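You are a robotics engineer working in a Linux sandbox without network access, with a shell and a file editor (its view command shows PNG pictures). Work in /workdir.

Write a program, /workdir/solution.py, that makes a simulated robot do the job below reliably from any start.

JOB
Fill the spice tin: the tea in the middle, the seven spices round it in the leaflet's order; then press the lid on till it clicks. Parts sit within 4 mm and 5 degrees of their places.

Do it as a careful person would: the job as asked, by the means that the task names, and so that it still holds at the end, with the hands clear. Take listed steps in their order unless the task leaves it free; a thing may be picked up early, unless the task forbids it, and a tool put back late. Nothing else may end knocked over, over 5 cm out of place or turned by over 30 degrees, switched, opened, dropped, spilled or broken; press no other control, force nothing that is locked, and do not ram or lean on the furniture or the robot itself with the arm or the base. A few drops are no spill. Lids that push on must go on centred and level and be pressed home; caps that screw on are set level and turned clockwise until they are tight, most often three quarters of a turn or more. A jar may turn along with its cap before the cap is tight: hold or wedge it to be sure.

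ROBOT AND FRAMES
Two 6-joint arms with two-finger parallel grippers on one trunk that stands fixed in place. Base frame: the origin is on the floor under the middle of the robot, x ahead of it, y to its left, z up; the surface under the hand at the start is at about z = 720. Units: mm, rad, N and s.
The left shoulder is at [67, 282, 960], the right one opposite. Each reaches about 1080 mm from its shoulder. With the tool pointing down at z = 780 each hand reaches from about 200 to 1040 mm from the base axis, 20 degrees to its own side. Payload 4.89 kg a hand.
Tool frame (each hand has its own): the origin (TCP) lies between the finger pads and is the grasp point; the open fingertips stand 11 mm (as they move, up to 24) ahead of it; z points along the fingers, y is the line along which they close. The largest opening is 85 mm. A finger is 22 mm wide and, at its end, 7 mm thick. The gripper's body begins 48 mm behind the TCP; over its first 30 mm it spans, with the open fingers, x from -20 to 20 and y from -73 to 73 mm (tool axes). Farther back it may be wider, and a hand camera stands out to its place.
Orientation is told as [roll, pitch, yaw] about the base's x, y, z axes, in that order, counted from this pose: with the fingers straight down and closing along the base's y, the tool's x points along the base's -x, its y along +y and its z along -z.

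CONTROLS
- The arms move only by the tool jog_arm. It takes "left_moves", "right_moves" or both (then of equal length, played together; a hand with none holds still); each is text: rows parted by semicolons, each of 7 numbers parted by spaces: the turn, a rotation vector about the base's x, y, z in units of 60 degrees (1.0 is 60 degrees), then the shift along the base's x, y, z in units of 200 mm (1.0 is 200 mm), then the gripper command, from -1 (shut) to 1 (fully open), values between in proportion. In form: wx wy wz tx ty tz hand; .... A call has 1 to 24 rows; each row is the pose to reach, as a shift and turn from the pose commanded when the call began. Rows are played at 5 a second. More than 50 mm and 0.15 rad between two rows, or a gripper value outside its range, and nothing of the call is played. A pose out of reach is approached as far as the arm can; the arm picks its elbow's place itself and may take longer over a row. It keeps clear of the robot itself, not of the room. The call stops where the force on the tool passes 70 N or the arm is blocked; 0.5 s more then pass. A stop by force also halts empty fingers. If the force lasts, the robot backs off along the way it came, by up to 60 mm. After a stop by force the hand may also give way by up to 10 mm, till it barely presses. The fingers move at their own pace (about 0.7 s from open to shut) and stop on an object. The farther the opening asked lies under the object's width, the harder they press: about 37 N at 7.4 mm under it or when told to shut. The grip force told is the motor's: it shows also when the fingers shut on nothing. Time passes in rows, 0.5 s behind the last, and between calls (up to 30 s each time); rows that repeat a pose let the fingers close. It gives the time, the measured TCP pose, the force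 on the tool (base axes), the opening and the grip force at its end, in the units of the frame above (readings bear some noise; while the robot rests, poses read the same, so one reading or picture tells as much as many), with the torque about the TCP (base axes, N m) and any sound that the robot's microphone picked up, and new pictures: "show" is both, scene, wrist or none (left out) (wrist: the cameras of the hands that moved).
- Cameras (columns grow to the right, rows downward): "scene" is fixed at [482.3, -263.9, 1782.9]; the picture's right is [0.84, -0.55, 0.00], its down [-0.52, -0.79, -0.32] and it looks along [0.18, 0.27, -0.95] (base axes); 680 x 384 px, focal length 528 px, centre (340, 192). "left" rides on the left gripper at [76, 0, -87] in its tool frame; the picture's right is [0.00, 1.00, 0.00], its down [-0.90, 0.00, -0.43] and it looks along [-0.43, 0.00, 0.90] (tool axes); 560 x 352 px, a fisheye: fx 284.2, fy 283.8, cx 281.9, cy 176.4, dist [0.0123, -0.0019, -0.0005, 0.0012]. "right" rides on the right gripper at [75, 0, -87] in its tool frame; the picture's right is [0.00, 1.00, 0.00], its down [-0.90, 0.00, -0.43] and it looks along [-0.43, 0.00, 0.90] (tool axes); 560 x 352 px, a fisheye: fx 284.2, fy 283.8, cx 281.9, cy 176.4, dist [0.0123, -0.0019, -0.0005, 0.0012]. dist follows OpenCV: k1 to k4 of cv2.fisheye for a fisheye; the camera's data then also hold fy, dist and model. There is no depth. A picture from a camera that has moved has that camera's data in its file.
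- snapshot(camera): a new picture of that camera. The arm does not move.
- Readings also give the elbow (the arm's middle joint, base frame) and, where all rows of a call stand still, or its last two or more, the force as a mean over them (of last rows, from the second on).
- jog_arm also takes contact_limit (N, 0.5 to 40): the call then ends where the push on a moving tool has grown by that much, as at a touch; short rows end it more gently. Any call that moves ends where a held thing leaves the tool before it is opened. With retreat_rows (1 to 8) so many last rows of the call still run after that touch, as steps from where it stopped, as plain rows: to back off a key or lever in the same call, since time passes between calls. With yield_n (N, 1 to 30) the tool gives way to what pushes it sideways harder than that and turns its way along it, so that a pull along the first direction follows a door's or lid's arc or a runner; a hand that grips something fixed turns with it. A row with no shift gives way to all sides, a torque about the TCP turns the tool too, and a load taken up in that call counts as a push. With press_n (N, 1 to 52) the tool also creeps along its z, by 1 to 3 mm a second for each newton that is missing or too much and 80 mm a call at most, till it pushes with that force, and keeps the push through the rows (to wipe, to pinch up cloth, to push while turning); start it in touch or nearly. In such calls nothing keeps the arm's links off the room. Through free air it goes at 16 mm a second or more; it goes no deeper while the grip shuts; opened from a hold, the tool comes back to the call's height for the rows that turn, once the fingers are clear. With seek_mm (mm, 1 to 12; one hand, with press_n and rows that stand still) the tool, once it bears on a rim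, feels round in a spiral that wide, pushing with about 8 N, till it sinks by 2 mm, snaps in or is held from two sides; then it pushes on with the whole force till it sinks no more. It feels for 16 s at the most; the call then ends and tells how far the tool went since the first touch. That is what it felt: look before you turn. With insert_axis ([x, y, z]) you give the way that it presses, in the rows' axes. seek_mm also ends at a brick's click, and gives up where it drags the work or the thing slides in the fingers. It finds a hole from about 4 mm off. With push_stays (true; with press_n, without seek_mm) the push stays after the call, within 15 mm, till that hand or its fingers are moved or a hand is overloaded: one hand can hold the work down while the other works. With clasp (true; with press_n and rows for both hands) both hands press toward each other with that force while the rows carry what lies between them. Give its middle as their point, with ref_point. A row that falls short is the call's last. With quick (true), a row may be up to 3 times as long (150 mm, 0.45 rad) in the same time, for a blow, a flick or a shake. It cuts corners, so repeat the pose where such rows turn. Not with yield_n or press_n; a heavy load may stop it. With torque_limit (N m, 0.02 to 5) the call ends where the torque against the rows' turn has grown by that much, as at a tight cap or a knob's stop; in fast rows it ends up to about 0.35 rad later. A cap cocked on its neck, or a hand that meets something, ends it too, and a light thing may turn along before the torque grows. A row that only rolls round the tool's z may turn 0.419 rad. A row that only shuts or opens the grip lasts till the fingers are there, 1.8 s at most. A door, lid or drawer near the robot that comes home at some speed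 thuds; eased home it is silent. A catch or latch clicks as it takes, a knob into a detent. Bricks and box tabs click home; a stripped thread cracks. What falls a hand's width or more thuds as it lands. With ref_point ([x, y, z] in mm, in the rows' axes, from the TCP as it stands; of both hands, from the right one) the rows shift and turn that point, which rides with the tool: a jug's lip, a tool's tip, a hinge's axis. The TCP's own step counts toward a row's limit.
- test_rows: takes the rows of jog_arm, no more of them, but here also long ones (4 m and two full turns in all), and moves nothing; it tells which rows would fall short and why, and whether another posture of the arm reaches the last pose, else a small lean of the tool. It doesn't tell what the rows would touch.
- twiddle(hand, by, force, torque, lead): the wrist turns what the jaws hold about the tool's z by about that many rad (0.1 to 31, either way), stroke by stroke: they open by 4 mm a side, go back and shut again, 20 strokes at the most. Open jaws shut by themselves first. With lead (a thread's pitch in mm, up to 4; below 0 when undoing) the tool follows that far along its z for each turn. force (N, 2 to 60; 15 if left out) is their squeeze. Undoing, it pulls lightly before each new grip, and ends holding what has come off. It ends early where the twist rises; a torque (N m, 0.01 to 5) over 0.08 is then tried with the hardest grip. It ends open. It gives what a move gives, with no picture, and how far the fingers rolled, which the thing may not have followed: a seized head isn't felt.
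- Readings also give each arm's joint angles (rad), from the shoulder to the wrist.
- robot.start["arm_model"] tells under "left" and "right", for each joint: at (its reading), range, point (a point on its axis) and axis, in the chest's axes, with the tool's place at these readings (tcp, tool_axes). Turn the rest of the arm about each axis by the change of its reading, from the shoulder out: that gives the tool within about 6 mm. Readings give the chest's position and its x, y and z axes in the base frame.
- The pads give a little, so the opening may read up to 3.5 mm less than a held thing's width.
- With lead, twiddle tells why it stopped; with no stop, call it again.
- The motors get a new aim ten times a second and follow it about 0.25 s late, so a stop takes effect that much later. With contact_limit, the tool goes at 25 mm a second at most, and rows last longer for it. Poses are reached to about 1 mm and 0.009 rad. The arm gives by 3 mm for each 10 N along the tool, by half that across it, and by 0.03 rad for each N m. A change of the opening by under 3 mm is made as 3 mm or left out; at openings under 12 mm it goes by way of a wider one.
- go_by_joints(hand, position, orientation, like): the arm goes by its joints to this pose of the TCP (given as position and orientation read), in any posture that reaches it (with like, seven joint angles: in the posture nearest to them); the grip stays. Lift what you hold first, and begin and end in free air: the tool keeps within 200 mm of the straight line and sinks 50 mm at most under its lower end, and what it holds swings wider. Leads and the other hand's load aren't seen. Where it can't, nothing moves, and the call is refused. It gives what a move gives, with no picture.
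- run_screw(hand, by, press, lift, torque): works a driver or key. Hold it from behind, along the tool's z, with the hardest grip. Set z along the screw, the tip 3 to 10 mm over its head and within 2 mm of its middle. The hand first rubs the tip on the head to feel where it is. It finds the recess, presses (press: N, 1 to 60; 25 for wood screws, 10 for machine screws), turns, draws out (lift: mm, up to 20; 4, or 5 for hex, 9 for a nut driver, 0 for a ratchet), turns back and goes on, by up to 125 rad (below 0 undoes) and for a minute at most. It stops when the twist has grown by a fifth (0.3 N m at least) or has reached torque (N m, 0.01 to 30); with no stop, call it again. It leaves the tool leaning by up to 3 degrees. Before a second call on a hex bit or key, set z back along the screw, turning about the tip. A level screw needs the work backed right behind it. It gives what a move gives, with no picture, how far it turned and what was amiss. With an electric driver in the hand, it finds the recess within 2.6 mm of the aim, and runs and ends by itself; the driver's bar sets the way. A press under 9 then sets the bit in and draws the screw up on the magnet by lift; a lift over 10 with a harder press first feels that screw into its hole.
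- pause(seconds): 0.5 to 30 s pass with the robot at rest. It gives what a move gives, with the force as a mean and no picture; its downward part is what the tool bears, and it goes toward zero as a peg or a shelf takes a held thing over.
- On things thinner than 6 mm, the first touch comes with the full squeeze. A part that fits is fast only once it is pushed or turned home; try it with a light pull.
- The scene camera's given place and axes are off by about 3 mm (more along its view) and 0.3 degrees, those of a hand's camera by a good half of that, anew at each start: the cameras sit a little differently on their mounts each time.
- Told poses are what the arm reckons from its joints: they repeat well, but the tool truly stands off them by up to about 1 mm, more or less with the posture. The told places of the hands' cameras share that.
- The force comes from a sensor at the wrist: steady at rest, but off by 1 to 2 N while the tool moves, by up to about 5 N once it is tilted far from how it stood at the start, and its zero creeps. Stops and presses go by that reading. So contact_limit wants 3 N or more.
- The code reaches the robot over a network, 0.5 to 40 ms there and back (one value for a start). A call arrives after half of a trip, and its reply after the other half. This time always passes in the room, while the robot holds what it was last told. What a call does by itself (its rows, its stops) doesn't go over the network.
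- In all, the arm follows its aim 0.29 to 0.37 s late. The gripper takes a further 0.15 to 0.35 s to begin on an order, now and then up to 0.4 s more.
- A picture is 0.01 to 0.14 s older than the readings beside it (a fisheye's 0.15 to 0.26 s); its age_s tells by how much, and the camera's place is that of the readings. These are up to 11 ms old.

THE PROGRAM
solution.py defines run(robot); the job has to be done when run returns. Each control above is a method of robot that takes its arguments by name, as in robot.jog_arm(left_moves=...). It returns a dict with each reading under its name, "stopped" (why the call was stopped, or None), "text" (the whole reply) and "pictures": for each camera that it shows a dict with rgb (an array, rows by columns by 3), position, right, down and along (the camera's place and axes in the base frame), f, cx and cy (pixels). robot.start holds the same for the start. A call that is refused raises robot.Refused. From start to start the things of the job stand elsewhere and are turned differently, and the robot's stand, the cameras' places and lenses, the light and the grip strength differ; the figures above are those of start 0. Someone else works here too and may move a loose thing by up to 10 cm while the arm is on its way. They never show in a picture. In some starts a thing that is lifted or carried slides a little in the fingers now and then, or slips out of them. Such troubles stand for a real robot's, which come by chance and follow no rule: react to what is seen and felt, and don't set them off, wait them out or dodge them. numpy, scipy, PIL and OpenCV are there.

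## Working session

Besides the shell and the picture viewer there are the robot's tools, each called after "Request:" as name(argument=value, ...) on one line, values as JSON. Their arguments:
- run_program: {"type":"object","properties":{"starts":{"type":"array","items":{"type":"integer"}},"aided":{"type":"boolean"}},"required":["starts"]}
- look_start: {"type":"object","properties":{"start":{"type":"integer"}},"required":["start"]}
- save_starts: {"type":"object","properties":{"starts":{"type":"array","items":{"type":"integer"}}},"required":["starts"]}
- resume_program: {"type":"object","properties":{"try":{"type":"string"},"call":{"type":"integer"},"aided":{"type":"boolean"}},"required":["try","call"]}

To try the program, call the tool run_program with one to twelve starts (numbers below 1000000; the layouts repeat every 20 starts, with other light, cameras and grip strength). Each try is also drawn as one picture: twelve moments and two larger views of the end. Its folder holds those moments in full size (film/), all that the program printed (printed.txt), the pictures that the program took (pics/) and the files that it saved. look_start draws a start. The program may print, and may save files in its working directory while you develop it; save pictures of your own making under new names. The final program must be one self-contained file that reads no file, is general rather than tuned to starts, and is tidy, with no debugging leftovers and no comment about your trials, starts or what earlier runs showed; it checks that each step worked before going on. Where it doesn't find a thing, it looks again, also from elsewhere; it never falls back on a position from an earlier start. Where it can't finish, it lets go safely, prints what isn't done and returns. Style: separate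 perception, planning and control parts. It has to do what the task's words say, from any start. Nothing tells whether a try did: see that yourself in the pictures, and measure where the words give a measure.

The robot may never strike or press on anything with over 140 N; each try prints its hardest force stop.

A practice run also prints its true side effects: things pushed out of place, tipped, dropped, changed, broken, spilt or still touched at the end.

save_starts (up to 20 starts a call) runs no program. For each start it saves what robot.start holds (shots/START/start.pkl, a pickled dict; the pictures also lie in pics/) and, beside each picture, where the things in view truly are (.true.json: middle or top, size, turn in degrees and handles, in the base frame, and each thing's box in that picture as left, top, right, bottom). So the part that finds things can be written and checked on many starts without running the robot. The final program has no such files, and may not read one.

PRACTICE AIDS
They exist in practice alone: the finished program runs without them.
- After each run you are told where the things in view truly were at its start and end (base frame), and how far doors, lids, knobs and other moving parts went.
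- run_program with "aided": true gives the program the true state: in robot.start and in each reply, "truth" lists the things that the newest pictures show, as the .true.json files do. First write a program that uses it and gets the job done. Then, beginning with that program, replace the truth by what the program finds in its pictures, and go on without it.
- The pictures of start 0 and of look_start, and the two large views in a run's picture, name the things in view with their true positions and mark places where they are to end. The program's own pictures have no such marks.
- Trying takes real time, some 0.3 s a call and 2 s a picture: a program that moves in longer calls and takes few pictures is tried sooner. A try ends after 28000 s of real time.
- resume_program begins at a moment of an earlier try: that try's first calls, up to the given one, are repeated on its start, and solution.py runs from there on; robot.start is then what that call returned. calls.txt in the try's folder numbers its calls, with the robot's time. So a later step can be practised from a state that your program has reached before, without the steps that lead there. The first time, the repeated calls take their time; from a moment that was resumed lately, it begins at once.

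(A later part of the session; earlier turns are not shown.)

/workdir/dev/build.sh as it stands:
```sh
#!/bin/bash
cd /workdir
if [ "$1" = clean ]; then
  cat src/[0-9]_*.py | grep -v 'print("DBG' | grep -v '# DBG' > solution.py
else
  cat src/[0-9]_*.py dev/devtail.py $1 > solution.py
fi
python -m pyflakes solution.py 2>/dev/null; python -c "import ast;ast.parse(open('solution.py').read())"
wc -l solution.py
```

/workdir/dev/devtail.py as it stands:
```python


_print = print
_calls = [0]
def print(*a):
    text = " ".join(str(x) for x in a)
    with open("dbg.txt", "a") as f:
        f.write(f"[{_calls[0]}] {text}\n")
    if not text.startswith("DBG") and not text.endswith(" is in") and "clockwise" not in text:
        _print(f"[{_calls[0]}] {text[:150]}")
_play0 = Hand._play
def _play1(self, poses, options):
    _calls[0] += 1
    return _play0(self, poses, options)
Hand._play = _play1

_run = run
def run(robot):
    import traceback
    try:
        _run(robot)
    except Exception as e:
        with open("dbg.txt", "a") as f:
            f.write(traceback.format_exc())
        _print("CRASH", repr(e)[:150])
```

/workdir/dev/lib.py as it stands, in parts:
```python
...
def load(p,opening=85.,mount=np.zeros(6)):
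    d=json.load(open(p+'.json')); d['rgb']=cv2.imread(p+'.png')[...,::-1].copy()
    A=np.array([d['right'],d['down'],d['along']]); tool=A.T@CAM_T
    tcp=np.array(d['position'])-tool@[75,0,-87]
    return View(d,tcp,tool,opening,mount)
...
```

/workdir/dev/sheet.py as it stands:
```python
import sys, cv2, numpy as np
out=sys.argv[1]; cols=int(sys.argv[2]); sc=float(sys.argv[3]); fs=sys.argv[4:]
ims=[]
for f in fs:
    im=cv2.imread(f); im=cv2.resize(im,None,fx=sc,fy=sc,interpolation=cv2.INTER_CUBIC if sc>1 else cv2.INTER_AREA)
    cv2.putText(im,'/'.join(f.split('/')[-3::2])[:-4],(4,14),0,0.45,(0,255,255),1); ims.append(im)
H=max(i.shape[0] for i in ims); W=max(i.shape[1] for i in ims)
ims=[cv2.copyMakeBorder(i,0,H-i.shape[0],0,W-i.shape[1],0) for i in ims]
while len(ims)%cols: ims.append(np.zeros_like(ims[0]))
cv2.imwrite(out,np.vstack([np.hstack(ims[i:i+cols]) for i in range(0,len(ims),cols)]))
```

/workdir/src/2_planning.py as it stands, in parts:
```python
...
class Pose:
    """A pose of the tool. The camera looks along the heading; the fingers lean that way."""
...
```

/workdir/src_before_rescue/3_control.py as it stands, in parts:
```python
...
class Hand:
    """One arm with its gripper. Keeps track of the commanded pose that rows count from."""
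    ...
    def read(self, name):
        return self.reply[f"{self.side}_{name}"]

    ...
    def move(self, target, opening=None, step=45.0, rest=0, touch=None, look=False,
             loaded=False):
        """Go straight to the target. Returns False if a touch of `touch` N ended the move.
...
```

Request:
run_program(starts=[20,21,23,24,25,27], aided=true)

```text
start 20: the program ran to its end; ended at 720 s after 297 calls; force stops 0; side effects: none; picture: runs/026_start20/film.png
truly, at the start (base frame, mm): spice tin middle [728.0, 16.0, 743.0], turned 137.0 degrees; turmeric pot middle [493.0, 192.0, 745.0], turned -46.0 degrees; cardamom pot middle [587.0, 94.0, 745.0], turned 4.0 degrees; saffron pot middle [506.0, 63.0, 745.0], turned 54.0 degrees; ginger pot middle [412.0, 161.0, 745.0], turned 104.0 degrees; pepper pot middle [459.0, 112.0, 745.0], turned 154.0 degrees; rose petal pot middle [446.0, 241.0, 745.0], turned -156.0 degrees; cinnamon pot middle [540.0, 143.0, 745.0], turned -106.0 degrees; tea leaf pot middle [787.0, -212.0, 745.0], turned -48.0 degrees; window lid middle [899.0, -300.0, 744.0], turned -38.0 degrees; mug middle [588.0, 351.0, 844.0], turned -69.0 degrees; mug middle [642.0, 395.0, 844.0], turned -83.0 degrees; paper napkin middle [514.0, 441.0, 812.0], its own corners [[417.0, 441.0, 837.0], [512.0, 343.0, 834.0], [618.0, 449.0, 808.0], [521.0, 545.0, 808.0]], 100% lying open; paper napkin middle [513.0, 442.0, 810.0], its own corners [[417.0, 441.0, 835.0], [511.0, 343.0, 832.0], [617.0, 450.0, 807.0], [521.0, 546.0, 807.0]], 98% lying open; paper napkin middle [513.0, 442.0, 808.0], its own corners [[416.0, 440.0, 832.0], [511.0, 343.0, 829.0], [617.0, 450.0, 805.0], [520.0, 546.0, 805.0]], 97%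 lying open; tea cup middle [701.0, 462.0, 836.0], turned -52.0 degrees
truly, at the end (base frame, mm): spice tin middle [728.0, 16.0, 743.0], turned 137.0 degrees; turmeric pot middle [685.0, -21.0, 743.0], turned -45.0 degrees; cardamom pot middle [730.0, -40.0, 743.0], turned 40.0 degrees; saffron pot middle [773.0, -18.0, 743.0], turned -20.0 degrees; ginger pot middle [783.0, 30.0, 743.0], turned 78.0 degrees; pepper pot middle [752.0, 67.0, 743.0], turned 89.0 degrees; rose petal pot middle [702.0, 67.0, 743.0], turned -91.0 degrees; cinnamon pot middle [672.0, 26.0, 743.0], turned -153.0 degrees; tea leaf pot middle [729.0, 16.0, 743.0], turned -26.0 degrees; window lid middle [728.0, 16.0, 775.0], turned -94.0 degrees; spice tin leaflet middle [912.0, 164.0, 853.0], turned -49.0 degrees; spice tray middle [488.0, 140.0, 729.0], turned -46.0 degrees; mug middle [588.0, 351.0, 844.0], turned -69.0 degrees; mug middle [642.0, 395.0, 844.0], turned -83.0 degrees; lid tray middle [866.0, -274.0, 729.0], turned -38.0 degrees
[20] setback: FAKE tea at r 105
[34] the tea lies askew; standing it up
[138] setback: FAKE pepper at r 57
[185] the pepper lies askew; standing it up
[208] the pepper lies askew; standing it up
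[240] setback: FAKE lid at r 110
[254] the lid lies askew; standing it up
[293] done: the tin is filled and its lid has clicked home

start 21: the program ran to its end; ended at 107 s after 55 calls; force stops 0; side effects: chai tea is still touched; picture: runs/026_start21/film.png
truly, at the start (base frame, mm): spice tin middle [844.0, 42.0, 743.0], turned -142.0 degrees; turmeric pot middle [608.0, 260.0, 745.0], turned -47.0 degrees; cardamom pot middle [700.0, 160.0, 745.0], turned 3.0 degrees; saffron pot middle [618.0, 131.0, 745.0], turned 53.0 degrees; ginger pot middle [526.0, 231.0, 745.0], turned 103.0 degrees; pepper pot middle [572.0, 181.0, 745.0], turned 153.0 degrees; rose petal pot middle [562.0, 310.0, 745.0], turned -157.0 degrees; cinnamon pot middle [654.0, 210.0, 745.0], turned -107.0 degrees; tea leaf pot middle [954.0, -134.0, 745.0], turned -63.0 degrees; window lid middle [1040.0, -247.0, 744.0], turned -53.0 degrees; mug middle [729.0, 422.0, 844.0], turned -69.0 degrees; paper napkin middle [655.0, 512.0, 812.0], its own corners [[559.0, 512.0, 837.0], [653.0, 414.0, 834.0], [759.0, 520.0, 808.0], [663.0, 616.0, 808.0]], 100% lying open; paper napkin middle [654.0, 513.0, 810.0], its own corners [[558.0, 512.0, 835.0], [652.0, 414.0, 832.0], [758.0, 521.0, 807.0], [662.0, 617.0, 807.0]], 98% lying open; paper napkin middle [655.0, 512.0, 809.0], its own corners [[558.0, 511.0, 833.0], [653.0, 414.0, 831.0], [759.0, 520.0, 806.0], [663.0, 616.0, 806.0]], 100% lying open; paper napkin middle [654.0, 513.0, 808.0], its own corners [[558.0, 511.0, 832.0], [652.0, 414.0, 829.0], [758.0, 521.0, 805.0], [662.0, 617.0, 805.0]], 97% lying open; mug middle [783.0, 466.0, 844.0], turned -83.0 degrees
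truly, at the end (base frame, mm): spice tin middle [844.0, 42.0, 743.0], turned -142.0 degrees; turmeric pot middle [608.0, 260.0, 745.0], turned -47.0 degrees; cardamom pot middle [700.0, 160.0, 745.0], turned 3.0 degrees; saffron pot middle [618.0, 131.0, 745.0], turned 53.0 degrees; ginger pot middle [526.0, 231.0, 745.0], turned 103.0 degrees; pepper pot middle [572.0, 181.0, 745.0], turned 153.0 degrees; rose petal pot middle [562.0, 310.0, 745.0], turned -157.0 degrees; cinnamon pot middle [654.0, 210.0, 745.0], turned -107.0 degrees; tea leaf pot middle [928.0, -119.0, 837.0], turned 114.0 degrees; window lid middle [1040.0, -247.0, 744.0], turned -53.0 degrees; lid tray middle [1014.0, -213.0, 729.0], turned -53.0 degrees; saucer middle [1188.0, -91.0, 729.0], turned -45.0 degrees; spice tin leaflet middle [1021.0, 202.0, 853.0], turned -45.0 degrees; teaspoon middle [1266.0, -21.0, 727.0], turned 138.0 degrees; teaspoon middle [1294.0, 8.0, 727.0], turned 131.0 degrees; saucer middle [1305.0, -208.0, 729.0], turned -45.0 degrees
[19] setback: FAKE tea at r 78
[26] the tea lies askew; standing it up
[34] setback: the arm fell short of its aim
[36] setback: the arm fell short of its aim
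[38] setback: the arm fell short of its aim
[40] setback: the arm fell short of its aim
[42] setback: the arm fell short of its aim
[42] not done (too many setbacks): the lid is not pressed home; pots not in the tin: turmeric, cardamom, saffron, ginger, pepper, rose, cinnamon, tea
[44] setback: the arm fell short of its aim
[46] setback: the arm fell short of its aim
[48] setback: the arm fell short of its aim
[50] setback: the arm fell short of its aim
[52] setback: the arm fell short of its aim
[54] setback: the arm fell short of its aim
[54] the hand could not be drawn clear

start 23: the program ran to its end; ended at 616 s after 267 calls; force stops 0; side effects: none; picture: runs/026_start23/film.png
truly, at the start (base frame, mm): spice tin middle [665.0, -47.0, 743.0], turned -48.0 degrees; turmeric pot middle [458.0, 186.0, 745.0], turned -32.0 degrees; cardamom pot middle [573.0, 113.0, 745.0], turned 18.0 degrees; saffron pot middle [502.0, 64.0, 745.0], turned 68.0 degrees; ginger pot middle [386.0, 136.0, 745.0], turned 118.0 degrees; pepper pot middle [444.0, 100.0, 745.0], turned 168.0 degrees; rose petal pot middle [400.0, 222.0, 745.0], turned -142.0 degrees; cinnamon pot middle [515.0, 150.0, 745.0], turned -92.0 degrees; tea leaf pot middle [797.0, -197.0, 745.0], turned -53.0 degrees; window lid middle [902.0, -293.0, 744.0], turned -43.0 degrees; mug middle [642.0, 395.0, 844.0], turned -83.0 degrees; mug middle [588.0, 351.0, 844.0], turned -69.0 degrees; tea cup middle [701.0, 462.0, 836.0], turned -52.0 degrees; tea cup middle [759.0, 510.0, 836.0], turned -47.0 degrees; serving tray middle [636.0, 495.0, 820.0], turned -45.0 degrees; paper napkin middle [514.0, 441.0, 812.0], its own corners [[417.0, 441.0, 837.0], [512.0, 343.0,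 834.0], [618.0, 449.0, 808.0], [521.0, 545.0, 808.0]], 100% lying open
truly, at the end (base frame, mm): spice tin middle [665.0, -47.0, 743.0], turned -48.0 degrees; turmeric pot middle [626.0, -87.0, 743.0], turned 37.0 degrees; cardamom pot middle [672.0, -103.0, 743.0], turned 63.0 degrees; saffron pot middle [714.0, -77.0, 743.0], turned 7.0 degrees; ginger pot middle [719.0, -28.0, 743.0], turned 93.0 degrees; pepper pot middle [684.0, 6.0, 743.0], turned -173.0 degrees; rose petal pot middle [635.0, 2.0, 743.0], turned -74.0 degrees; cinnamon pot middle [608.0, -40.0, 743.0], turned -134.0 degrees; tea leaf pot middle [665.0, -47.0, 743.0], turned -82.0 degrees; window lid middle [665.0, -47.0, 776.0], turned 49.0 degrees; spice tin leaflet middle [884.0, 148.0, 853.0], turned -45.0 degrees; spice tray middle [465.0, 134.0, 729.0], turned -32.0 degrees; lid tray middle [871.0, -265.0, 729.0], turned -43.0 degrees
[19] setback: FAKE tea at r 0
[31] the tea lies askew; standing it up
[53] the tea lies askew; standing it up
[121] setback: FAKE turmeric at r 56
[144] the turmeric lies askew; standing it up
[213] setback: FAKE lid at r 0
[227] the lid lies askew; standing it up
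[263] done: the tin is filled and its lid has clicked home

start 24: the program ran to its end; ended at 722 s after 311 calls; force stops 0; side effects: none; picture: runs/026_start24/film.png
truly, at the start (base frame, mm): spice tin middle [688.0, -116.0, 743.0], turned 39.0 degrees; turmeric pot middle [523.0, 146.0, 745.0], turned -45.0 degrees; cardamom pot middle [619.0, 50.0, 745.0], turned 5.0 degrees; saffron pot middle [539.0, 18.0, 745.0], turned 55.0 degrees; ginger pot middle [442.0, 114.0, 745.0], turned 105.0 degrees; pepper pot middle [490.0, 66.0, 745.0], turned 155.0 degrees; rose petal pot middle [475.0, 194.0, 745.0], turned -155.0 degrees; cinnamon pot middle [571.0, 98.0, 745.0], turned -105.0 degrees; tea leaf pot middle [830.0, -241.0, 745.0], turned -60.0 degrees; window lid middle [923.0, -349.0, 744.0], turned -50.0 degrees; mug middle [623.0, 316.0, 844.0], turned -69.0 degrees; mug middle [677.0, 359.0, 844.0], turned -83.0 degrees; tea cup middle [736.0, 427.0, 836.0], turned -52.0 degrees; paper napkin middle [549.0, 406.0, 812.0], its own corners [[453.0, 405.0, 837.0], [547.0, 307.0, 834.0], [653.0, 414.0, 808.0], [557.0, 510.0, 808.0]], 100% lying open; paper napkin middle [549.0, 406.0, 810.0], its own corners [[452.0, 406.0, 835.0], [546.0, 308.0, 832.0], [652.0, 414.0, 807.0], [556.0, 510.0, 807.0]], 98% lying open; paper napkin middle [549.0, 406.0, 809.0], its own corners [[452.0, 405.0, 833.0], [547.0, 307.0, 831.0], [653.0, 414.0, 806.0], [557.0, 510.0, 806.0]], 100% lying open
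truly, at the end (base frame, mm): spice tin middle [688.0, -116.0, 743.0], turned 39.0 degrees; turmeric pot middle [647.0, -155.0, 743.0], turned -45.0 degrees; cardamom pot middle [694.0, -172.0, 743.0], turned 49.0 degrees; saffron pot middle [736.0, -147.0, 743.0], turned -17.0 degrees; ginger pot middle [742.0, -99.0, 743.0], turned 134.0 degrees; pepper pot middle [708.0, -62.0, 743.0], turned 176.0 degrees; rose petal pot middle [659.0, -67.0, 743.0], turned -85.0 degrees; cinnamon pot middle [632.0, -108.0, 743.0], turned -149.0 degrees; tea leaf pot middle [688.0, -116.0, 743.0], turned -60.0 degrees; window lid middle [688.0, -116.0, 776.0], turned 40.0 degrees; spice tin leaflet middle [921.0, 101.0, 853.0], turned -46.0 degrees; spice tray middle [519.0, 94.0, 729.0], turned -45.0 degrees; lid tray middle [895.0, -317.0, 729.0], turned -50.0 degrees
[31] setback: FAKE ginger at r 85
[43] the ginger lies askew; standing it up
[65] the ginger lies askew; standing it up
[95] setback: not seen standing in the tin: ginger
[105] the ginger lies askew; standing it up
[128] the ginger lies askew; standing it up
[220] setback: FAKE pepper at r 102
[253] setback: FAKE lid at r 83
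[267] the lid lies askew; standing it up
[285] the lid is not where it was; looking for it
[307] done: the tin is filled and its lid has clicked home

start 25: the program ran to its end; ended at 739 s after 314 calls; force stops 0; side effects: none; picture: runs/026_start25/film.png
truly, at the start (base frame, mm): spice tin middle [786.0, -32.0, 743.0], turned -69.0 degrees; turmeric pot middle [555.0, 207.0, 745.0], turned -47.0 degrees; cardamom pot middle [647.0, 108.0, 745.0], turned 3.0 degrees; saffron pot middle [566.0, 78.0, 745.0], turned 53.0 degrees; ginger pot middle [473.0, 178.0, 745.0], turned 103.0 degrees; pepper pot middle [519.0, 128.0, 745.0], turned 153.0 degrees; rose petal pot middle [509.0, 257.0, 745.0], turned -157.0 degrees; cinnamon pot middle [601.0, 158.0, 745.0], turned -107.0 degrees; tea leaf pot middle [860.0, -234.0, 745.0], turned -53.0 degrees; window lid middle [964.0, -331.0, 744.0], turned -43.0 degrees; mug middle [659.0, 351.0, 844.0], turned -69.0 degrees; mug middle [712.0, 395.0, 844.0], turned -83.0 degrees; paper napkin middle [585.0, 441.0, 812.0], its own corners [[488.0, 441.0, 837.0], [582.0, 343.0, 834.0], [688.0, 449.0, 808.0], [592.0, 545.0, 808.0]], 100% lying open; paper napkin middle [584.0, 442.0, 810.0], its own corners [[488.0, 441.0, 835.0], [582.0, 343.0, 832.0], [688.0, 450.0, 807.0], [591.0, 546.0, 807.0]], 98% lying open; paper napkin middle [584.0, 441.0, 809.0], its own corners [[488.0, 440.0, 833.0], [582.0, 343.0, 831.0], [688.0, 449.0, 806.0], [592.0, 545.0, 806.0]], 100% lying open; paper napkin middle [584.0, 442.0, 808.0], its own corners [[487.0, 440.0, 832.0], [582.0, 343.0, 829.0], [688.0, 450.0, 805.0], [591.0, 546.0, 805.0]], 97% lying open
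truly, at the end (base frame, mm): spice tin middle [787.0, -32.0, 743.0], turned -69.0 degrees; turmeric pot middle [745.0, -69.0, 743.0], turned -50.0 degrees; cardamom pot middle [790.0, -89.0, 743.0], turned 47.0 degrees; saffron pot middle [833.0, -66.0, 743.0], turned -20.0 degrees; ginger pot middle [841.0, -17.0, 743.0], turned -175.0 degrees; pepper pot middle [809.0, 19.0, 743.0], turned -174.0 degrees; rose petal pot middle [760.0, 18.0, 743.0], turned -87.0 degrees; cinnamon pot middle [731.0, -22.0, 743.0], turned -156.0 degrees; tea leaf pot middle [786.0, -33.0, 743.0], turned -53.0 degrees; window lid middle [787.0, -32.0, 775.0], turned -107.0 degrees; spice tin leaflet middle [953.0, 137.0, 853.0], turned -49.0 degrees; spice tray middle [549.0, 155.0, 729.0], turned -47.0 degrees; lid tray middle [933.0, -303.0, 729.0], turned -43.0 degrees
[31] setback: FAKE ginger at r 81
[43] the ginger lies askew; standing it up
[75] setback: not seen standing in the tin: ginger
[83] the ginger lies askew; standing it up
[106] the ginger lies askew; standing it up
[162] setback: the fingers missed the turmeric
[218] setback: FAKE pepper at r 75
[251] setback: FAKE lid at r 80
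[271] the lid lies askew; standing it up
[310] done: the tin is filled and its lid has clicked home

start 27: the program ran to its end; ended at 348 s after 158 calls; force stops 0; side effects: chai rose is still touched; picture: runs/026_start27/film.png
truly, at the start (base frame, mm): spice tin middle [850.0, -37.0, 743.0], turned -121.0 degrees; turmeric pot middle [653.0, 227.0, 745.0], turned -44.0 degrees; cardamom pot middle [751.0, 133.0, 745.0], turned 6.0 degrees; saffron pot middle [671.0, 99.0, 745.0], turned 56.0 degrees; ginger pot middle [573.0, 193.0, 745.0], turned 106.0 degrees; pepper pot middle [622.0, 146.0, 745.0], turned 156.0 degrees; rose petal pot middle [605.0, 274.0, 745.0], turned -154.0 degrees; cinnamon pot middle [702.0, 180.0, 745.0], turned -104.0 degrees; tea leaf pot middle [999.0, -174.0, 745.0], turned -61.0 degrees; window lid middle [1088.0, -285.0, 744.0], turned -51.0 degrees; mug middle [765.0, 386.0, 844.0], turned -69.0 degrees; mug middle [819.0, 430.0, 844.0], turned -83.0 degrees; paper napkin middle [691.0, 477.0, 812.0], its own corners [[594.0, 476.0, 837.0], [688.0, 378.0, 834.0], [794.0, 484.0, 808.0], [698.0, 580.0, 808.0]], 100% lying open; paper napkin middle [690.0, 477.0, 810.0], its own corners [[594.0, 476.0, 835.0], [688.0, 379.0, 832.0], [794.0, 485.0, 807.0], [697.0, 581.0, 807.0]], 98% lying open; paper napkin middle [691.0, 477.0, 809.0], its own corners [[594.0, 476.0, 833.0], [688.0, 378.0, 831.0], [794.0, 485.0, 806.0], [698.0, 581.0, 806.0]], 100% lying open; paper napkin middle [690.0, 477.0, 808.0], its own corners [[593.0, 476.0, 832.0], [688.0, 378.0, 829.0], [794.0, 485.0, 805.0], [697.0, 581.0, 805.0]], 97% lying open
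truly, at the end (base frame, mm): spice tin middle [850.0, -37.0, 743.0], turned -121.0 degrees; turmeric pot middle [808.0, -75.0, 743.0], turned -42.0 degrees; cardamom pot middle [853.0, -94.0, 743.0], turned 51.0 degrees; saffron pot middle [897.0, -69.0, 743.0], turned -18.0 degrees; ginger pot middle [904.0, -21.0, 743.0], turned 81.0 degrees; pepper pot middle [622.0, 146.0, 745.0], turned 156.0 degrees; rose petal pot middle [929.0, -108.0, 836.0], turned -55.0 degrees; cinnamon pot middle [794.0, -27.0, 743.0], turned -145.0 degrees; tea leaf pot middle [850.0, -38.0, 743.0], turned -47.0 degrees; window lid middle [1088.0, -285.0, 744.0], turned -51.0 degrees; lid tray middle [1062.0, -252.0, 729.0], turned -51.0 degrees; saucer middle [1223.0, -127.0, 729.0], turned -45.0 degrees; spice tin leaflet middle [1082.0, 192.0, 853.0], turned -48.0 degrees; teaspoon middle [1301.0, -57.0, 727.0], turned 138.0 degrees; teaspoon middle [1329.0, -28.0, 727.0], turned 131.0 degrees; spice tray middle [650.0, 175.0, 729.0], turned -44.0 degrees
[79] setback: FAKE cinnamon at r 73
[112] setback: FAKE rose at r 56
[128] the rose lies askew; standing it up
[136] setback: the arm fell short of its aim
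[138] setback: the arm fell short of its aim
[140] setback: the arm fell short of its aim
[142] setback: the arm fell short of its aim
[144] setback: the arm fell short of its aim
[144] not done (too many setbacks): the lid is not pressed home; pots not in the tin: pepper, rose
[146] setback: the arm fell short of its aim
[148] setback: the arm fell short of its aim
[150] setback: the arm fell short of its aim
[152] setback: the arm fell short of its aim
[154] setback: the arm fell short of its aim
[156] setback: the arm fell short of its aim
[156] the hand could not be drawn clear
```

```bash
cd /workdir; for s in 20 21 23 24 25 27; do echo == $s; grep "fallen\|mouth\|found\|rescue\|setback\|lost\|stop\|missed\|heard\|slid" runs/026_start$s/dbg.txt | grep -v "fell short" | sed 's/DBG //' | cut -c1-130; done
```

```text
== 20
[20] setback: FAKE tea at r 105
[32] fallen tea 0.94 [ 771.4 -160.8  756.4] 2 -28
[32] mouth [0.112, 0.0]
[34] found tea err[-0.9,0.1,0.7] 0 False
[34] rescue tea tilt 0 head 20 lean 0 76.0 hold 0 land [ 786. -212.  772.] 40 0
[47] found tea err[-0.7,-0.3,0.3] 0 True
[138] setback: FAKE pepper at r 57
[150] fallen pepper 0.44 [780.6  29.1 764.7] 47 10
[159] fallen pepper 0.28 [ 859.  -271.4  750. ] 20 -47
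[167] fallen pepper 0.39 [370.2 188.1 740.8] 46 133
[176] fallen pepper 0.85 [585.4 132.9 743.6] 2 40
[176] mouth [-0.366, 0.0]
[185] fallen pepper 0.81 [585.  133.1 743.3] 4 34
[185] mouth [-0.391, 0.0]
[185] found pepper err[-2.0,-0.6,-39.7] 176 False
[185] rescue pepper tilt 176 head 32 lean 25 65.0 hold -151 land [ 781. -203.  760.] 120 -55
[208] fallen pepper 0.95 [ 783.6 -208.8  748.5] 91 121
[208] mouth [0.002, 0.024]
[208] found pepper err[9.3,-17.1,-19.2] 89 False
[208] rescue pepper tilt 89 head 120 lean 25 65.0 hold -64 land [ 782. -204.  767.] 120 -55
[221] found pepper err[-0.7,0.5,-0.2] 0 True
[240] setback: FAKE lid at r 110
[252] fallen lid 1.54 [ 818.7 -148.1  740.4] 7 95
[254] found lid err[-0.9,-1.0,-0.4] 7 False
[254] rescue lid tilt 7 head 100 lean 0 45.6 hold 7 land [ 897. -301.  771.] 40 7
[268] found lid err[-0.6,0.8,0.0] 1 True
[288] heard snap
== 21
[19] setback: FAKE tea at r 78
[26] fallen tea 1.0 [904.  -46.4 747.5] 89 125
[26] mouth [0.009, 0.0]
[26] found tea err[-12.0,17.1,-20.0] 89 False
[26] rescue tea tilt 89 head -50 lean 25 76.0 hold -64 land [ 948. -125.  753.] 124 -55
[42] not done (too many setbacks): the lid is not pressed home; pots not in the tin: turmeric, cardamom, saffron, ginger, pepper, 
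== 23
[19] setback: FAKE tea at r 0
[31] fallen tea 0.72 [659.2 -39.  739.6] 4 81
[31] mouth [-0.414, 0.0]
[31] found tea err[-1.0,-2.4,-41.3] 176 False
[31] rescue tea tilt 176 head 107 lean 25 76.0 hold -151 land [ 792. -190.  763.] 125 -55
[53] fallen tea 0.93 [ 792.8 -190.6  753.1] 90 126
[53] mouth [-0.007, 0.055]
[53] found tea err[10.9,-16.0,-20.9] 90 False
[53] rescue tea tilt 90 head 126 lean 25 76.0 hold -65 land [ 793. -192.  766.] 125 -55
[66] found tea err[-0.6,-0.8,-0.4] 0 True
[121] setback: FAKE turmeric at r 56
[133] fallen turmeric 0.84 [ 5.643e+02 -2.000e-01  7.530e+02] 16 -23
[133] mouth [0.744, 0.0]
[142] fallen turmeric 0.85 [566.5   1.7 753.1] 16 -37
[142] mouth [0.722, 0.0]
[144] found turmeric err[4.7,-3.9,-1.5] 19 False
[144] rescue turmeric tilt 19 head -31 lean 0 65.0 hold 19 land [ 794. -201.  772.] 45 19
[158] found turmeric err[-0.1,-0.6,-0.7] 0 True
[213] setback: FAKE lid at r 0
[225] fallen lid 1.5 [690.  -74.  768.5] 8 -46
[227] found lid err[-0.6,0.4,-1.1] 8 False
[227] rescue lid tilt 8 head -46 lean 0 45.6 hold 8 land [ 900. -295.  770.] 45 8
[240] found lid err[-0.4,-0.3,-1.1] 0 True
[251] heard snap
== 24
[31] setback: FAKE ginger at r 85
[43] fallen ginger 0.85 [590.3   6.8 747.6] 89 163
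[43] mouth [0.007, 0.046]
[43] found ginger err[17.4,-5.8,-21.7] 91 False
[43] rescue ginger tilt 91 head 173 lean -10 58.0 hold -101 land [ 819. -220.  755.] 124 -55
[65] fallen ginger 0.8 [ 840.3 -259.   748.1] 90 -60
[65] mouth [0.024, 0.035]
[65] found ginger err[-9.2,16.5,-21.0] 90 False
[65] rescue ginger tilt 90 head -62 lean 25 65.0 hold -65 land [ 824. -233.  767.] 124 -55
[80] found ginger err[1.6,2.9,-8.8] 5 True
[93] lost {'ginger'}
[94] lost {'ginger'}
[95] lost {'ginger'}
[95] setback: not seen standing in the tin: ginger
[105] fallen ginger 0.87 [740.5 -99.5 740.5] 4 36
[105] mouth [-0.029, 0.0]
[105] found ginger err[-1.6,-0.3,-40.5] 176 False
[105] rescue ginger tilt 176 head 15 lean 25 58.0 hold -151 land [ 823. -231.  759.] 124 -55
[128] fallen ginger 0.86 [ 828.3 -235.6  747.8] 90 124
[128] mouth [0.024, 0.028]
[128] found ginger err[10.7,-15.4,-21.0] 90 False
[128] rescue ginger tilt 90 head 122 lean 25 65.0 hold -65 land [ 824. -233.  767.] 124 -55
[141] found ginger err[-0.6,0.2,0.3] 0 True
[220] setback: FAKE pepper at r 102
[232] fallen pepper 0.8 [587.8   9.2 742.3] 7 52
[232] mouth [0.025, 0.0]
[234] found pepper err[-0.8,0.8,-0.4] 0 True
[253] setback: FAKE lid at r 83
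[265] fallen lid 1.4 [ 801.4 -228.2  752.7] 14 -44
[267] found lid err[-2.0,1.8,-1.2] 14 False
[267] rescue lid tilt 14 head -46 lean 0 45.6 hold 14 land [ 919. -351.  770.] 44 14
[281] found lid err[-1.0,1.2,-0.8] 0 True
[295] heard snap
== 25
[31] setback: FAKE ginger at r 81
[43] fallen ginger 0.78 [708.8  34.1 743. ] 87 -44
[43] mouth [-0.031, 0.014]
[43] found ginger err[-13.0,11.2,-20.9] 93 False
[43] rescue ginger tilt 93 head -44 lean 25 65.0 hold -68 land [ 855. -227.  767.] 122 -55
[58] found ginger err[1.8,1.7,-9.3] 5 True
[73] lost {'ginger'}
[74] lost {'ginger'}
[75] lost {'ginger'}
[75] setback: not seen standing in the tin: ginger
[83] fallen ginger 0.86 [835.9 -19.  741.1] 4 27
[83] mouth [-0.045, 0.0]
[83] found ginger err[-2.3,-1.6,-39.8] 176 False
[83] rescue ginger tilt 176 head 22 lean 25 58.0 hold -151 land [ 853. -225.  759.] 122 -55
[106] fallen ginger 0.8 [ 849.7 -237.6  748.5] 91 122
[106] mouth [0.022, 0.034]
[106] found ginger err[9.8,-17.7,-20.1] 89 False
[106] rescue ginger tilt 89 head 122 lean 25 65.0 hold -64 land [ 854. -226.  767.] 122 -55
[119] found ginger err[0.0,-0.4,0.2] 0 True
[161] missed 0.0
[162] setback: the fingers missed the turmeric
[173] fallen turmeric 0.86 [581.7 230.7 743.9] 4 -142
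[173] mouth [0.808, 0.0]
[175] found turmeric err[-0.1,0.0,-0.3] 0 True
[218] setback: FAKE pepper at r 75
[230] fallen pepper 0.94 [697.1  59.2 738.6] 1 104
[230] mouth [0.077, 0.0]
[232] found pepper err[-0.5,-0.8,-0.1] 0 True
[251] setback: FAKE lid at r 80
[263] fallen lid 1.32 [ 874.3 -179.6  740.2] 8 105
[270] fallen lid 1.54 [ 873.9 -180.   740.6] 8 104
[271] found lid err[0.9,-1.2,-0.6] 8 False
[271] rescue lid tilt 8 head 106 lean 0 45.6 hold 8 land [ 962. -333.  770.] 42 8
[285] found lid err[-0.2,0.7,-0.9] 0 True
[305] heard snap
== 27
[79] setback: FAKE cinnamon at r 73
[91] fallen cinnamon 0.97 [766.9  46.4 739. ] 2 141
[91] mouth [0.481, 0.0]
[93] found cinnamon err[0.1,-0.1,1.2] 0 True
[112] setback: FAKE rose at r 56
[122] fallen rose 1.08 [783.1  82.9 748.8] 42 -41
[122] mouth [-0.182, 0.0]
[128] fallen rose 0.95 [783.5  83.2 749.7] 43 -43
[128] mouth [-0.155, 0.0]
[128] found rose err[-10.0,9.0,-33.3] 137 False
[128] rescue rose tilt 137 head -44 lean 25 65.0 hold -112 land [ 993. -169.  767.] 143 -55
[144] not done (too many setbacks): the lid is not pressed home; pots not in the tin: pepper, rose
```

```bash
cd /workdir; export OMP_NUM_THREADS=1 OPENBLAS_NUM_THREADS=1; sed -n 33,37p runs/026_start21/calls.txt | cut -c1-420; python - <<'E'
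import pickle,numpy as np
np.set_printoptions(suppress=True,precision=3)
s=pickle.load(open('shots/1/start.pkl','rb')); m=s['arm_model']['right']
for k,v in m.items(): print(k,np.array(v))
E
ls runs/026_start25/pics | sed -n 1,60p | tr '\n' ' '
```

```text
33 78.7 s jog_arm
34 83.0 s jog_arm
35 84.2 s jog_arm
36 85.5 s jog_arm
37 86.3 s jog_arm
at [0.361 0.225 0.    1.572 1.796 1.571 0.358]
range [[-2.967  2.967]
 [-1.658  1.955]
 [ 0.     0.   ]
 [ 0.035  2.862]
 [-1.152  4.765]
 [-2.967  2.967]
 [-3.054  3.054]]
point [[  60.  -420.     0. ]
 [  11.3 -290.9    0. ]
 [  11.3 -290.9    0. ]
 [ 146.1 -380.   414.3]
 [ 503.7 -245.3  326.7]
 [ 458.9 -126.4  326.7]
 [ 552.4  -91.2  226.6]]
axis [[ 0.     0.     1.   ]
 [-0.353  0.936  0.   ]
 [ 0.     0.     0.   ]
 [-0.353  0.936  0.   ]
 [ 0.353 -0.936  0.   ]
 [-0.936 -0.353  0.   ]
 [-0.    -0.    -1.   ]]
slides [False False False False False False False]
tcp [552.4 -91.2  84.6]
tool_axes [[-1.    -0.003  0.   ]
 [-0.003  1.    -0.   ]
 [-0.    -0.    -1.   ]]
000_left.json 000_left.png 000_right.json 000_right.png 000_scene.json 000_scene.png 003_right.json 003_right.png 005_right.json 005_right.png 006_right.json 006_right.png 007_right.json 007_right.png 009_right.json 009_right.png 010_right.json 010_right.png 015_right.json 015_right.png 016_right.json 016_right.png 017_right.json 017_right.png 019_right.json 019_right.png 020_right.json 020_right.png 026_right.json 026_right.png 033_right.json 033_right.png 034_right.json 034_right.png 036_right.json 036_right.png 046_right.json 046_right.png 050_right.json 050_right.png 052_right.json 052_right.png 053_right.json 053_right.png 055_right.json 055_right.png 056_right.json 056_right.png 058_right.json 058_right.png 059_right.json 059_right.png 079_right.json 079_right.png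 081_right.json 081_right.png 082_right.json 082_right.png 083_right.json 083_right.png 
```

```bash
cd /workdir; cat > dev/exp_lean.py <<'E'


def run(robot):
    hand = Hand(robot, "right")
    print(hand.pose, hand.read("joint angles"))
    p = hand.pose
    for lean in (-0.3, -0.6, -0.96):
        try:
            hand.move(Pose(np.array([948, -125, 820.]), np.radians(124), lean))
        except Setback as e:
            print(e)
        _print(hand.reply["text"][:600])
E
dev/build.sh dev/exp_lean.py; python dev/sheet.py /tmp/s.png 3 0.8 runs/026_start25/pics/0{52,53,55,56,58,59}_right.png
```

```text
1855 solution.py
```

Request:
resume_program(try="026_start21", call=33)

```text
start 21: the program ran to its end; ended at 84 s after 3 calls; force stops 0; side effects: none; picture: runs/027_start21/film.png
truly, at the start (base frame, mm): spice tin middle [844.0, 42.0, 743.0], turned -142.0 degrees; turmeric pot middle [608.0, 260.0, 745.0], turned -47.0 degrees; cardamom pot middle [700.0, 160.0, 745.0], turned 3.0 degrees; saffron pot middle [618.0, 131.0, 745.0], turned 53.0 degrees; ginger pot middle [526.0, 231.0, 745.0], turned 103.0 degrees; pepper pot middle [572.0, 181.0, 745.0], turned 153.0 degrees; rose petal pot middle [562.0, 310.0, 745.0], turned -157.0 degrees; cinnamon pot middle [654.0, 210.0, 745.0], turned -107.0 degrees; tea leaf pot middle [954.0, -134.0, 745.0], turned -63.0 degrees; window lid middle [1040.0, -247.0, 744.0], turned -53.0 degrees; mug middle [729.0, 422.0, 844.0], turned -69.0 degrees; paper napkin middle [655.0, 512.0, 812.0], its own corners [[559.0, 512.0, 837.0], [653.0, 414.0, 834.0], [759.0, 520.0, 808.0], [663.0, 616.0, 808.0]], 100% lying open; paper napkin middle [654.0, 513.0, 810.0], its own corners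 [[558.0, 512.0, 835.0], [652.0, 414.0, 832.0], [758.0, 521.0, 807.0], [662.0, 617.0, 807.0]], 98% lying open; paper napkin middle [655.0, 512.0, 809.0], its own corners [[558.0, 511.0, 833.0], [653.0, 414.0, 831.0], [759.0, 520.0, 806.0], [663.0, 616.0, 806.0]], 100% lying open; paper napkin middle [654.0, 513.0, 808.0], its own corners [[558.0, 511.0, 832.0], [652.0, 414.0, 829.0], [758.0, 521.0, 805.0], [662.0, 617.0, 805.0]], 97% lying open; mug middle [783.0, 466.0, 844.0], turned -83.0 degrees
truly, at the end (base frame, mm): spice tin middle [844.0, 42.0, 743.0], turned -142.0 degrees; turmeric pot middle [608.0, 260.0, 745.0], turned -47.0 degrees; cardamom pot middle [700.0, 160.0, 745.0], turned 3.0 degrees; saffron pot middle [618.0, 131.0, 745.0], turned 53.0 degrees; ginger pot middle [526.0, 231.0, 745.0], turned 103.0 degrees; pepper pot middle [572.0, 181.0, 745.0], turned 153.0 degrees; rose petal pot middle [562.0, 310.0, 745.0], turned -157.0 degrees; cinnamon pot middle [654.0, 210.0, 745.0], turned -107.0 degrees; tea leaf pot middle [965.0, -102.0, 752.0], turned -10.0 degrees; window lid middle [1040.0, -247.0, 744.0], turned -53.0 degrees; lid tray middle [1014.0, -213.0, 729.0], turned -53.0 degrees; saucer middle [1188.0, -91.0, 729.0], turned -45.0 degrees; spice tin leaflet middle [1021.0, 202.0, 853.0], turned -45.0 degrees; teaspoon middle [1266.0, -21.0, 727.0], turned 138.0 degrees; teaspoon middle [1294.0, 8.0, 727.0], turned 131.0 degrees; saucer middle [1305.0, -208.0, 729.0], turned -45.0 degrees
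[0] Pose(position=array([903.2, -45.2, 849.9]), heading=-0.8721608074387337, lean=0.43300138937633204) [0.377, 1.234, 0.0, 0.454, 1.834, 1.979, 1.22]
[1] the arm fell short of its aim
clock: 82.7
left_position: [449.7, 562.2, 1250.0]
left_orientation: [0.0, 0.002, 0.194]
left_ft_force: [0.3, -0.1, 0.0]
left_torque: [0.02, 0.05, 0.0]
left_width: 85.2
left_grasp_force: 0.0
left_joint angles: [-0.679, -0.194, 0.0, 1.466, 1.271, 1.571, -0.483]
left_elbow: [1.0, 363.0, 1377.0]
right_position: [926.1, -90.0, 833.4]
right_orientation: [-0.006, -0.035, 0.806]
right_ft_force: [-0.3, 0.3, 0.3]
right_torque: [-0.03, -0.03, -0.02]
right_width: 85.2
right_grasp_force: 0.1
right_joint angles: [0.215, 1.401, 0.0, 0.065, 1.499, 1.555, -0.59]
right_elbow: [467.9, -323.9, 1031.0]
right hand 
[2] the arm fell short of its aim
clock: 83.6
left_position: [449.8, 562.1, 1250.0]
left_orientation: [0.0, 0.002, 0.194]
left_ft_force: [0.5, 0.1, 0.0]
left_torque: [-0.01, 0.07, 0.0]
left_width: 85.2
left_grasp_force: 0.0
left_joint angles: [-0.677, -0.194, 0.0, 1.466, 1.271, 1.571, -0.483]
left_elbow: [1.0, 363.0, 1377.0]
right_position: [925.3, -90.9, 833.1]
right_orientation: [-0.007, -0.028, 0.824]
right_ft_force: [-0.1, 0.4, 0.1]
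right_torque: [-0.05, -0.01, -0.01]
right_width: 85.2
right_grasp_force: 0.0
right_joint angles: [0.216, 1.417, 0.0, 0.035, 1.478, 1.56, -0.607]
right_elbow: [468.9, -323.0, 1024.9]
right hand 
[3] the arm fell short of its aim
clock: 84.4
left_position: [449.7, 562.1, 1250.1]
left_orientation: [0.0, 0.002, 0.194]
left_ft_force: [0.4, 0.1, -0.3]
left_torque: [0.01, 0.07, 0.0]
left_width: 85.2
left_grasp_force: 0.1
left_joint angles: [-0.677, -0.194, 0.0, 1.466, 1.271, 1.571, -0.483]
left_elbow: [1.0, 363.0, 1377.0]
right_position: [923.8, -91.9, 832.5]
right_orientation: [-0.009, -0.019, 0.843]
right_ft_force: [-0.4, 0.3, 0.0]
right_torque: [-0.04, -0.02, -0.02]
right_width: 85.2
right_grasp_force: 0.1
right_joint angles: [0.216, 1.407, 0.0, 0.056, 1.484, 1.567, -0.627]
right_elbow: [468.0, -323.0, 1030.0]
right hand
```

View /tmp/s.png

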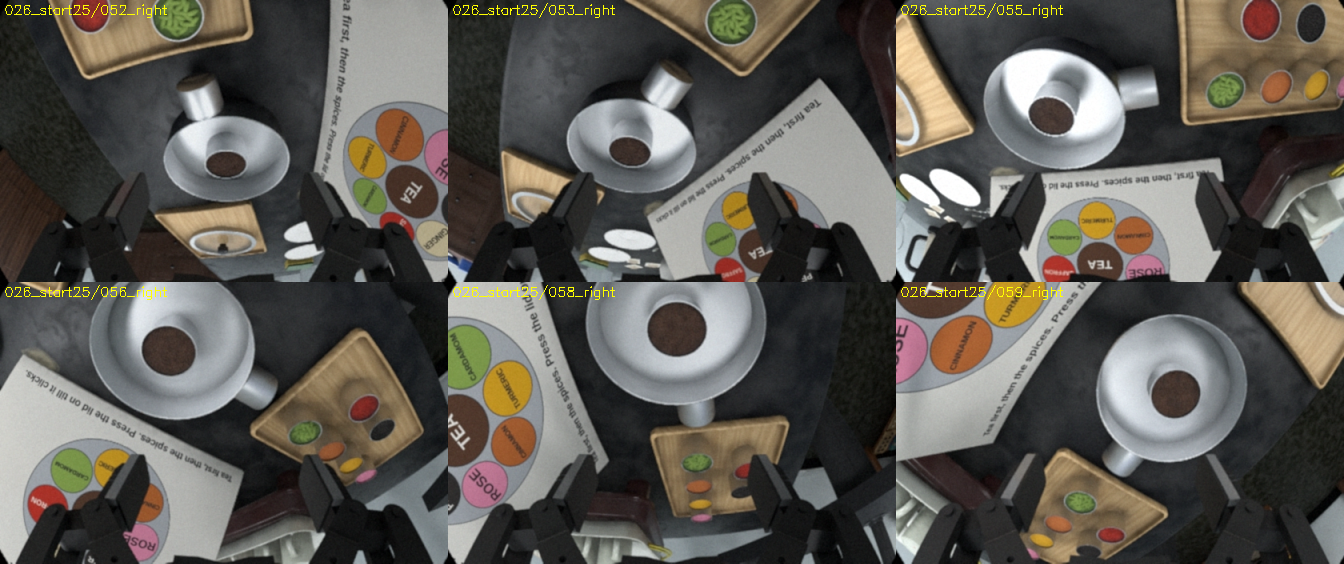

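```bash
cd /workdir; grep -H "DBG pick \(ginger\|pepper\|tea\)" runs/026_start2[0345]/dbg.txt | sed 's/runs.026_start//; s/dbg.txt//; s/DBG//' | cut -c1-110; grep -h "DBG pick ginger" runs/02[01]_start*/dbg.txt | sed -E 's/.*\] ([0-9.]+ [0-9.]+ \[.*\]) head.*/\1/' | paste - - - -;  python dev/sheet.py /tmp/s.png 2 1 runs/026_start25/pics/0{79,81}_right.png $(ls runs/026_start25/pics/*_right.png | awk -F/ '$4>"095" && $4<"101"' | head -2)
```

```text
20/:[16]  pick tea err[-0.8,-0.4,0.6] 1.0 1.0 [78. 60. 53.] head 40 lean 0.0 76.0
20/:[50]  pick tea err[-0.7,-0.3,0.6] 1.0 1.0 [65. 50. 44.] head 40 lean 0.0 76.0
20/:[62]  pick ginger err[-1.3,0.0,0.6] 0.96 0.96 [215. 202. 164.] head 40 lean 0.0 58.0
20/:[134]  pick pepper err[-1.3,-0.1,0.6] 1.0 1.0 [42. 41. 41.] head 40 lean 0.0 65.0
20/:[224]  pick pepper err[-1.0,0.4,0.6] 1.0 1.0 [46. 45. 45.] head 40 lean 0.0 65.0
23/:[15]  pick tea err[0.3,-0.8,-0.5] 1.0 1.0 [65. 51. 44.] head 45 lean 0.0 76.0
23/:[69]  pick tea err[-0.5,-0.7,-0.5] 1.0 1.0 [61. 47. 41.] head 45 lean 0.0 76.0
23/:[81]  pick ginger err[0.4,-0.6,-0.5] 0.94 0.94 [196. 184. 152.] head 45 lean 0.0 53.0
23/:[197]  pick pepper err[0.1,-0.9,-0.5] 1.0 1.0 [40. 38. 37.] head 45 lean 0.0 65.0
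24/:[15]  pick tea err[-0.7,0.6,0.1] 1.0 1.0 [79. 62. 54.] head 44 lean 0.0 76.0
24/:[27]  pick ginger err[-0.8,0.2,0.1] 0.99 0.99 [229. 212. 171.] head 44 lean 0.0 58.0
24/:[83]  pick ginger err[2.5,4.3,-10.3] 0.8 0.8 [255. 255. 255.] head 44 lean 0.0 65.0
24/:[144]  pick ginger err[-0.6,0.2,0.1] 1.0 1.0 [238. 225. 184.] head 44 lean 0.0 65.0
24/:[216]  pick pepper err[-1.6,0.1,0.1] 1.0 1.0 [38. 36. 36.] head 44 lean 0.0 65.0
24/:[237]  pick pepper err[-1.0,0.7,0.1] 1.0 1.0 [47. 46. 46.] head 44 lean 0.0 65.0
25/:[15]  pick tea err[-0.8,-0.5,0.0] 1.0 1.0 [66. 51. 45.] head 42 lean 0.0 76.0
25/:[27]  pick ginger err[-0.3,-0.5,0.0] 0.97 0.97 [183. 171. 139.] head 42 lean 0.0 58.0
25/:[63]  pick ginger err[3.0,3.0,-10.8] 0.75 0.75 [204. 208. 214.] head 42 lean 0.0 65.0
25/:[122]  pick ginger err[0.0,-0.2,0.0] 1.0 1.0 [210. 200. 164.] head 42 lean 0.0 65.0
25/:[214]  pick pepper err[-0.4,-0.5,0.0] 1.0 1.0 [32. 32. 32.] head 42 lean 0.0 65.0
25/:[235]  pick pepper err[-0.7,-0.4,0.0] 1.0 1.0 [39. 39. 40.] head 42 lean 0.0 58.0
0.89 0.89 [204. 178. 136.]	0.99 0.99 [231. 216. 167.]	0.98 0.98 [196. 180. 142.]	0.97 0.97 [193. 183. 148.]
0.91 0.91 [230. 208. 161.]	1.0 1.0 [197. 190. 154.]	0.95 0.95 [219. 205. 162.]	0.97 0.97 [195. 178. 141.]
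0.94 0.94 [202. 180. 135.]	0.94 0.94 [207. 193. 155.]	0.94 0.94 [212. 202. 164.]	
```

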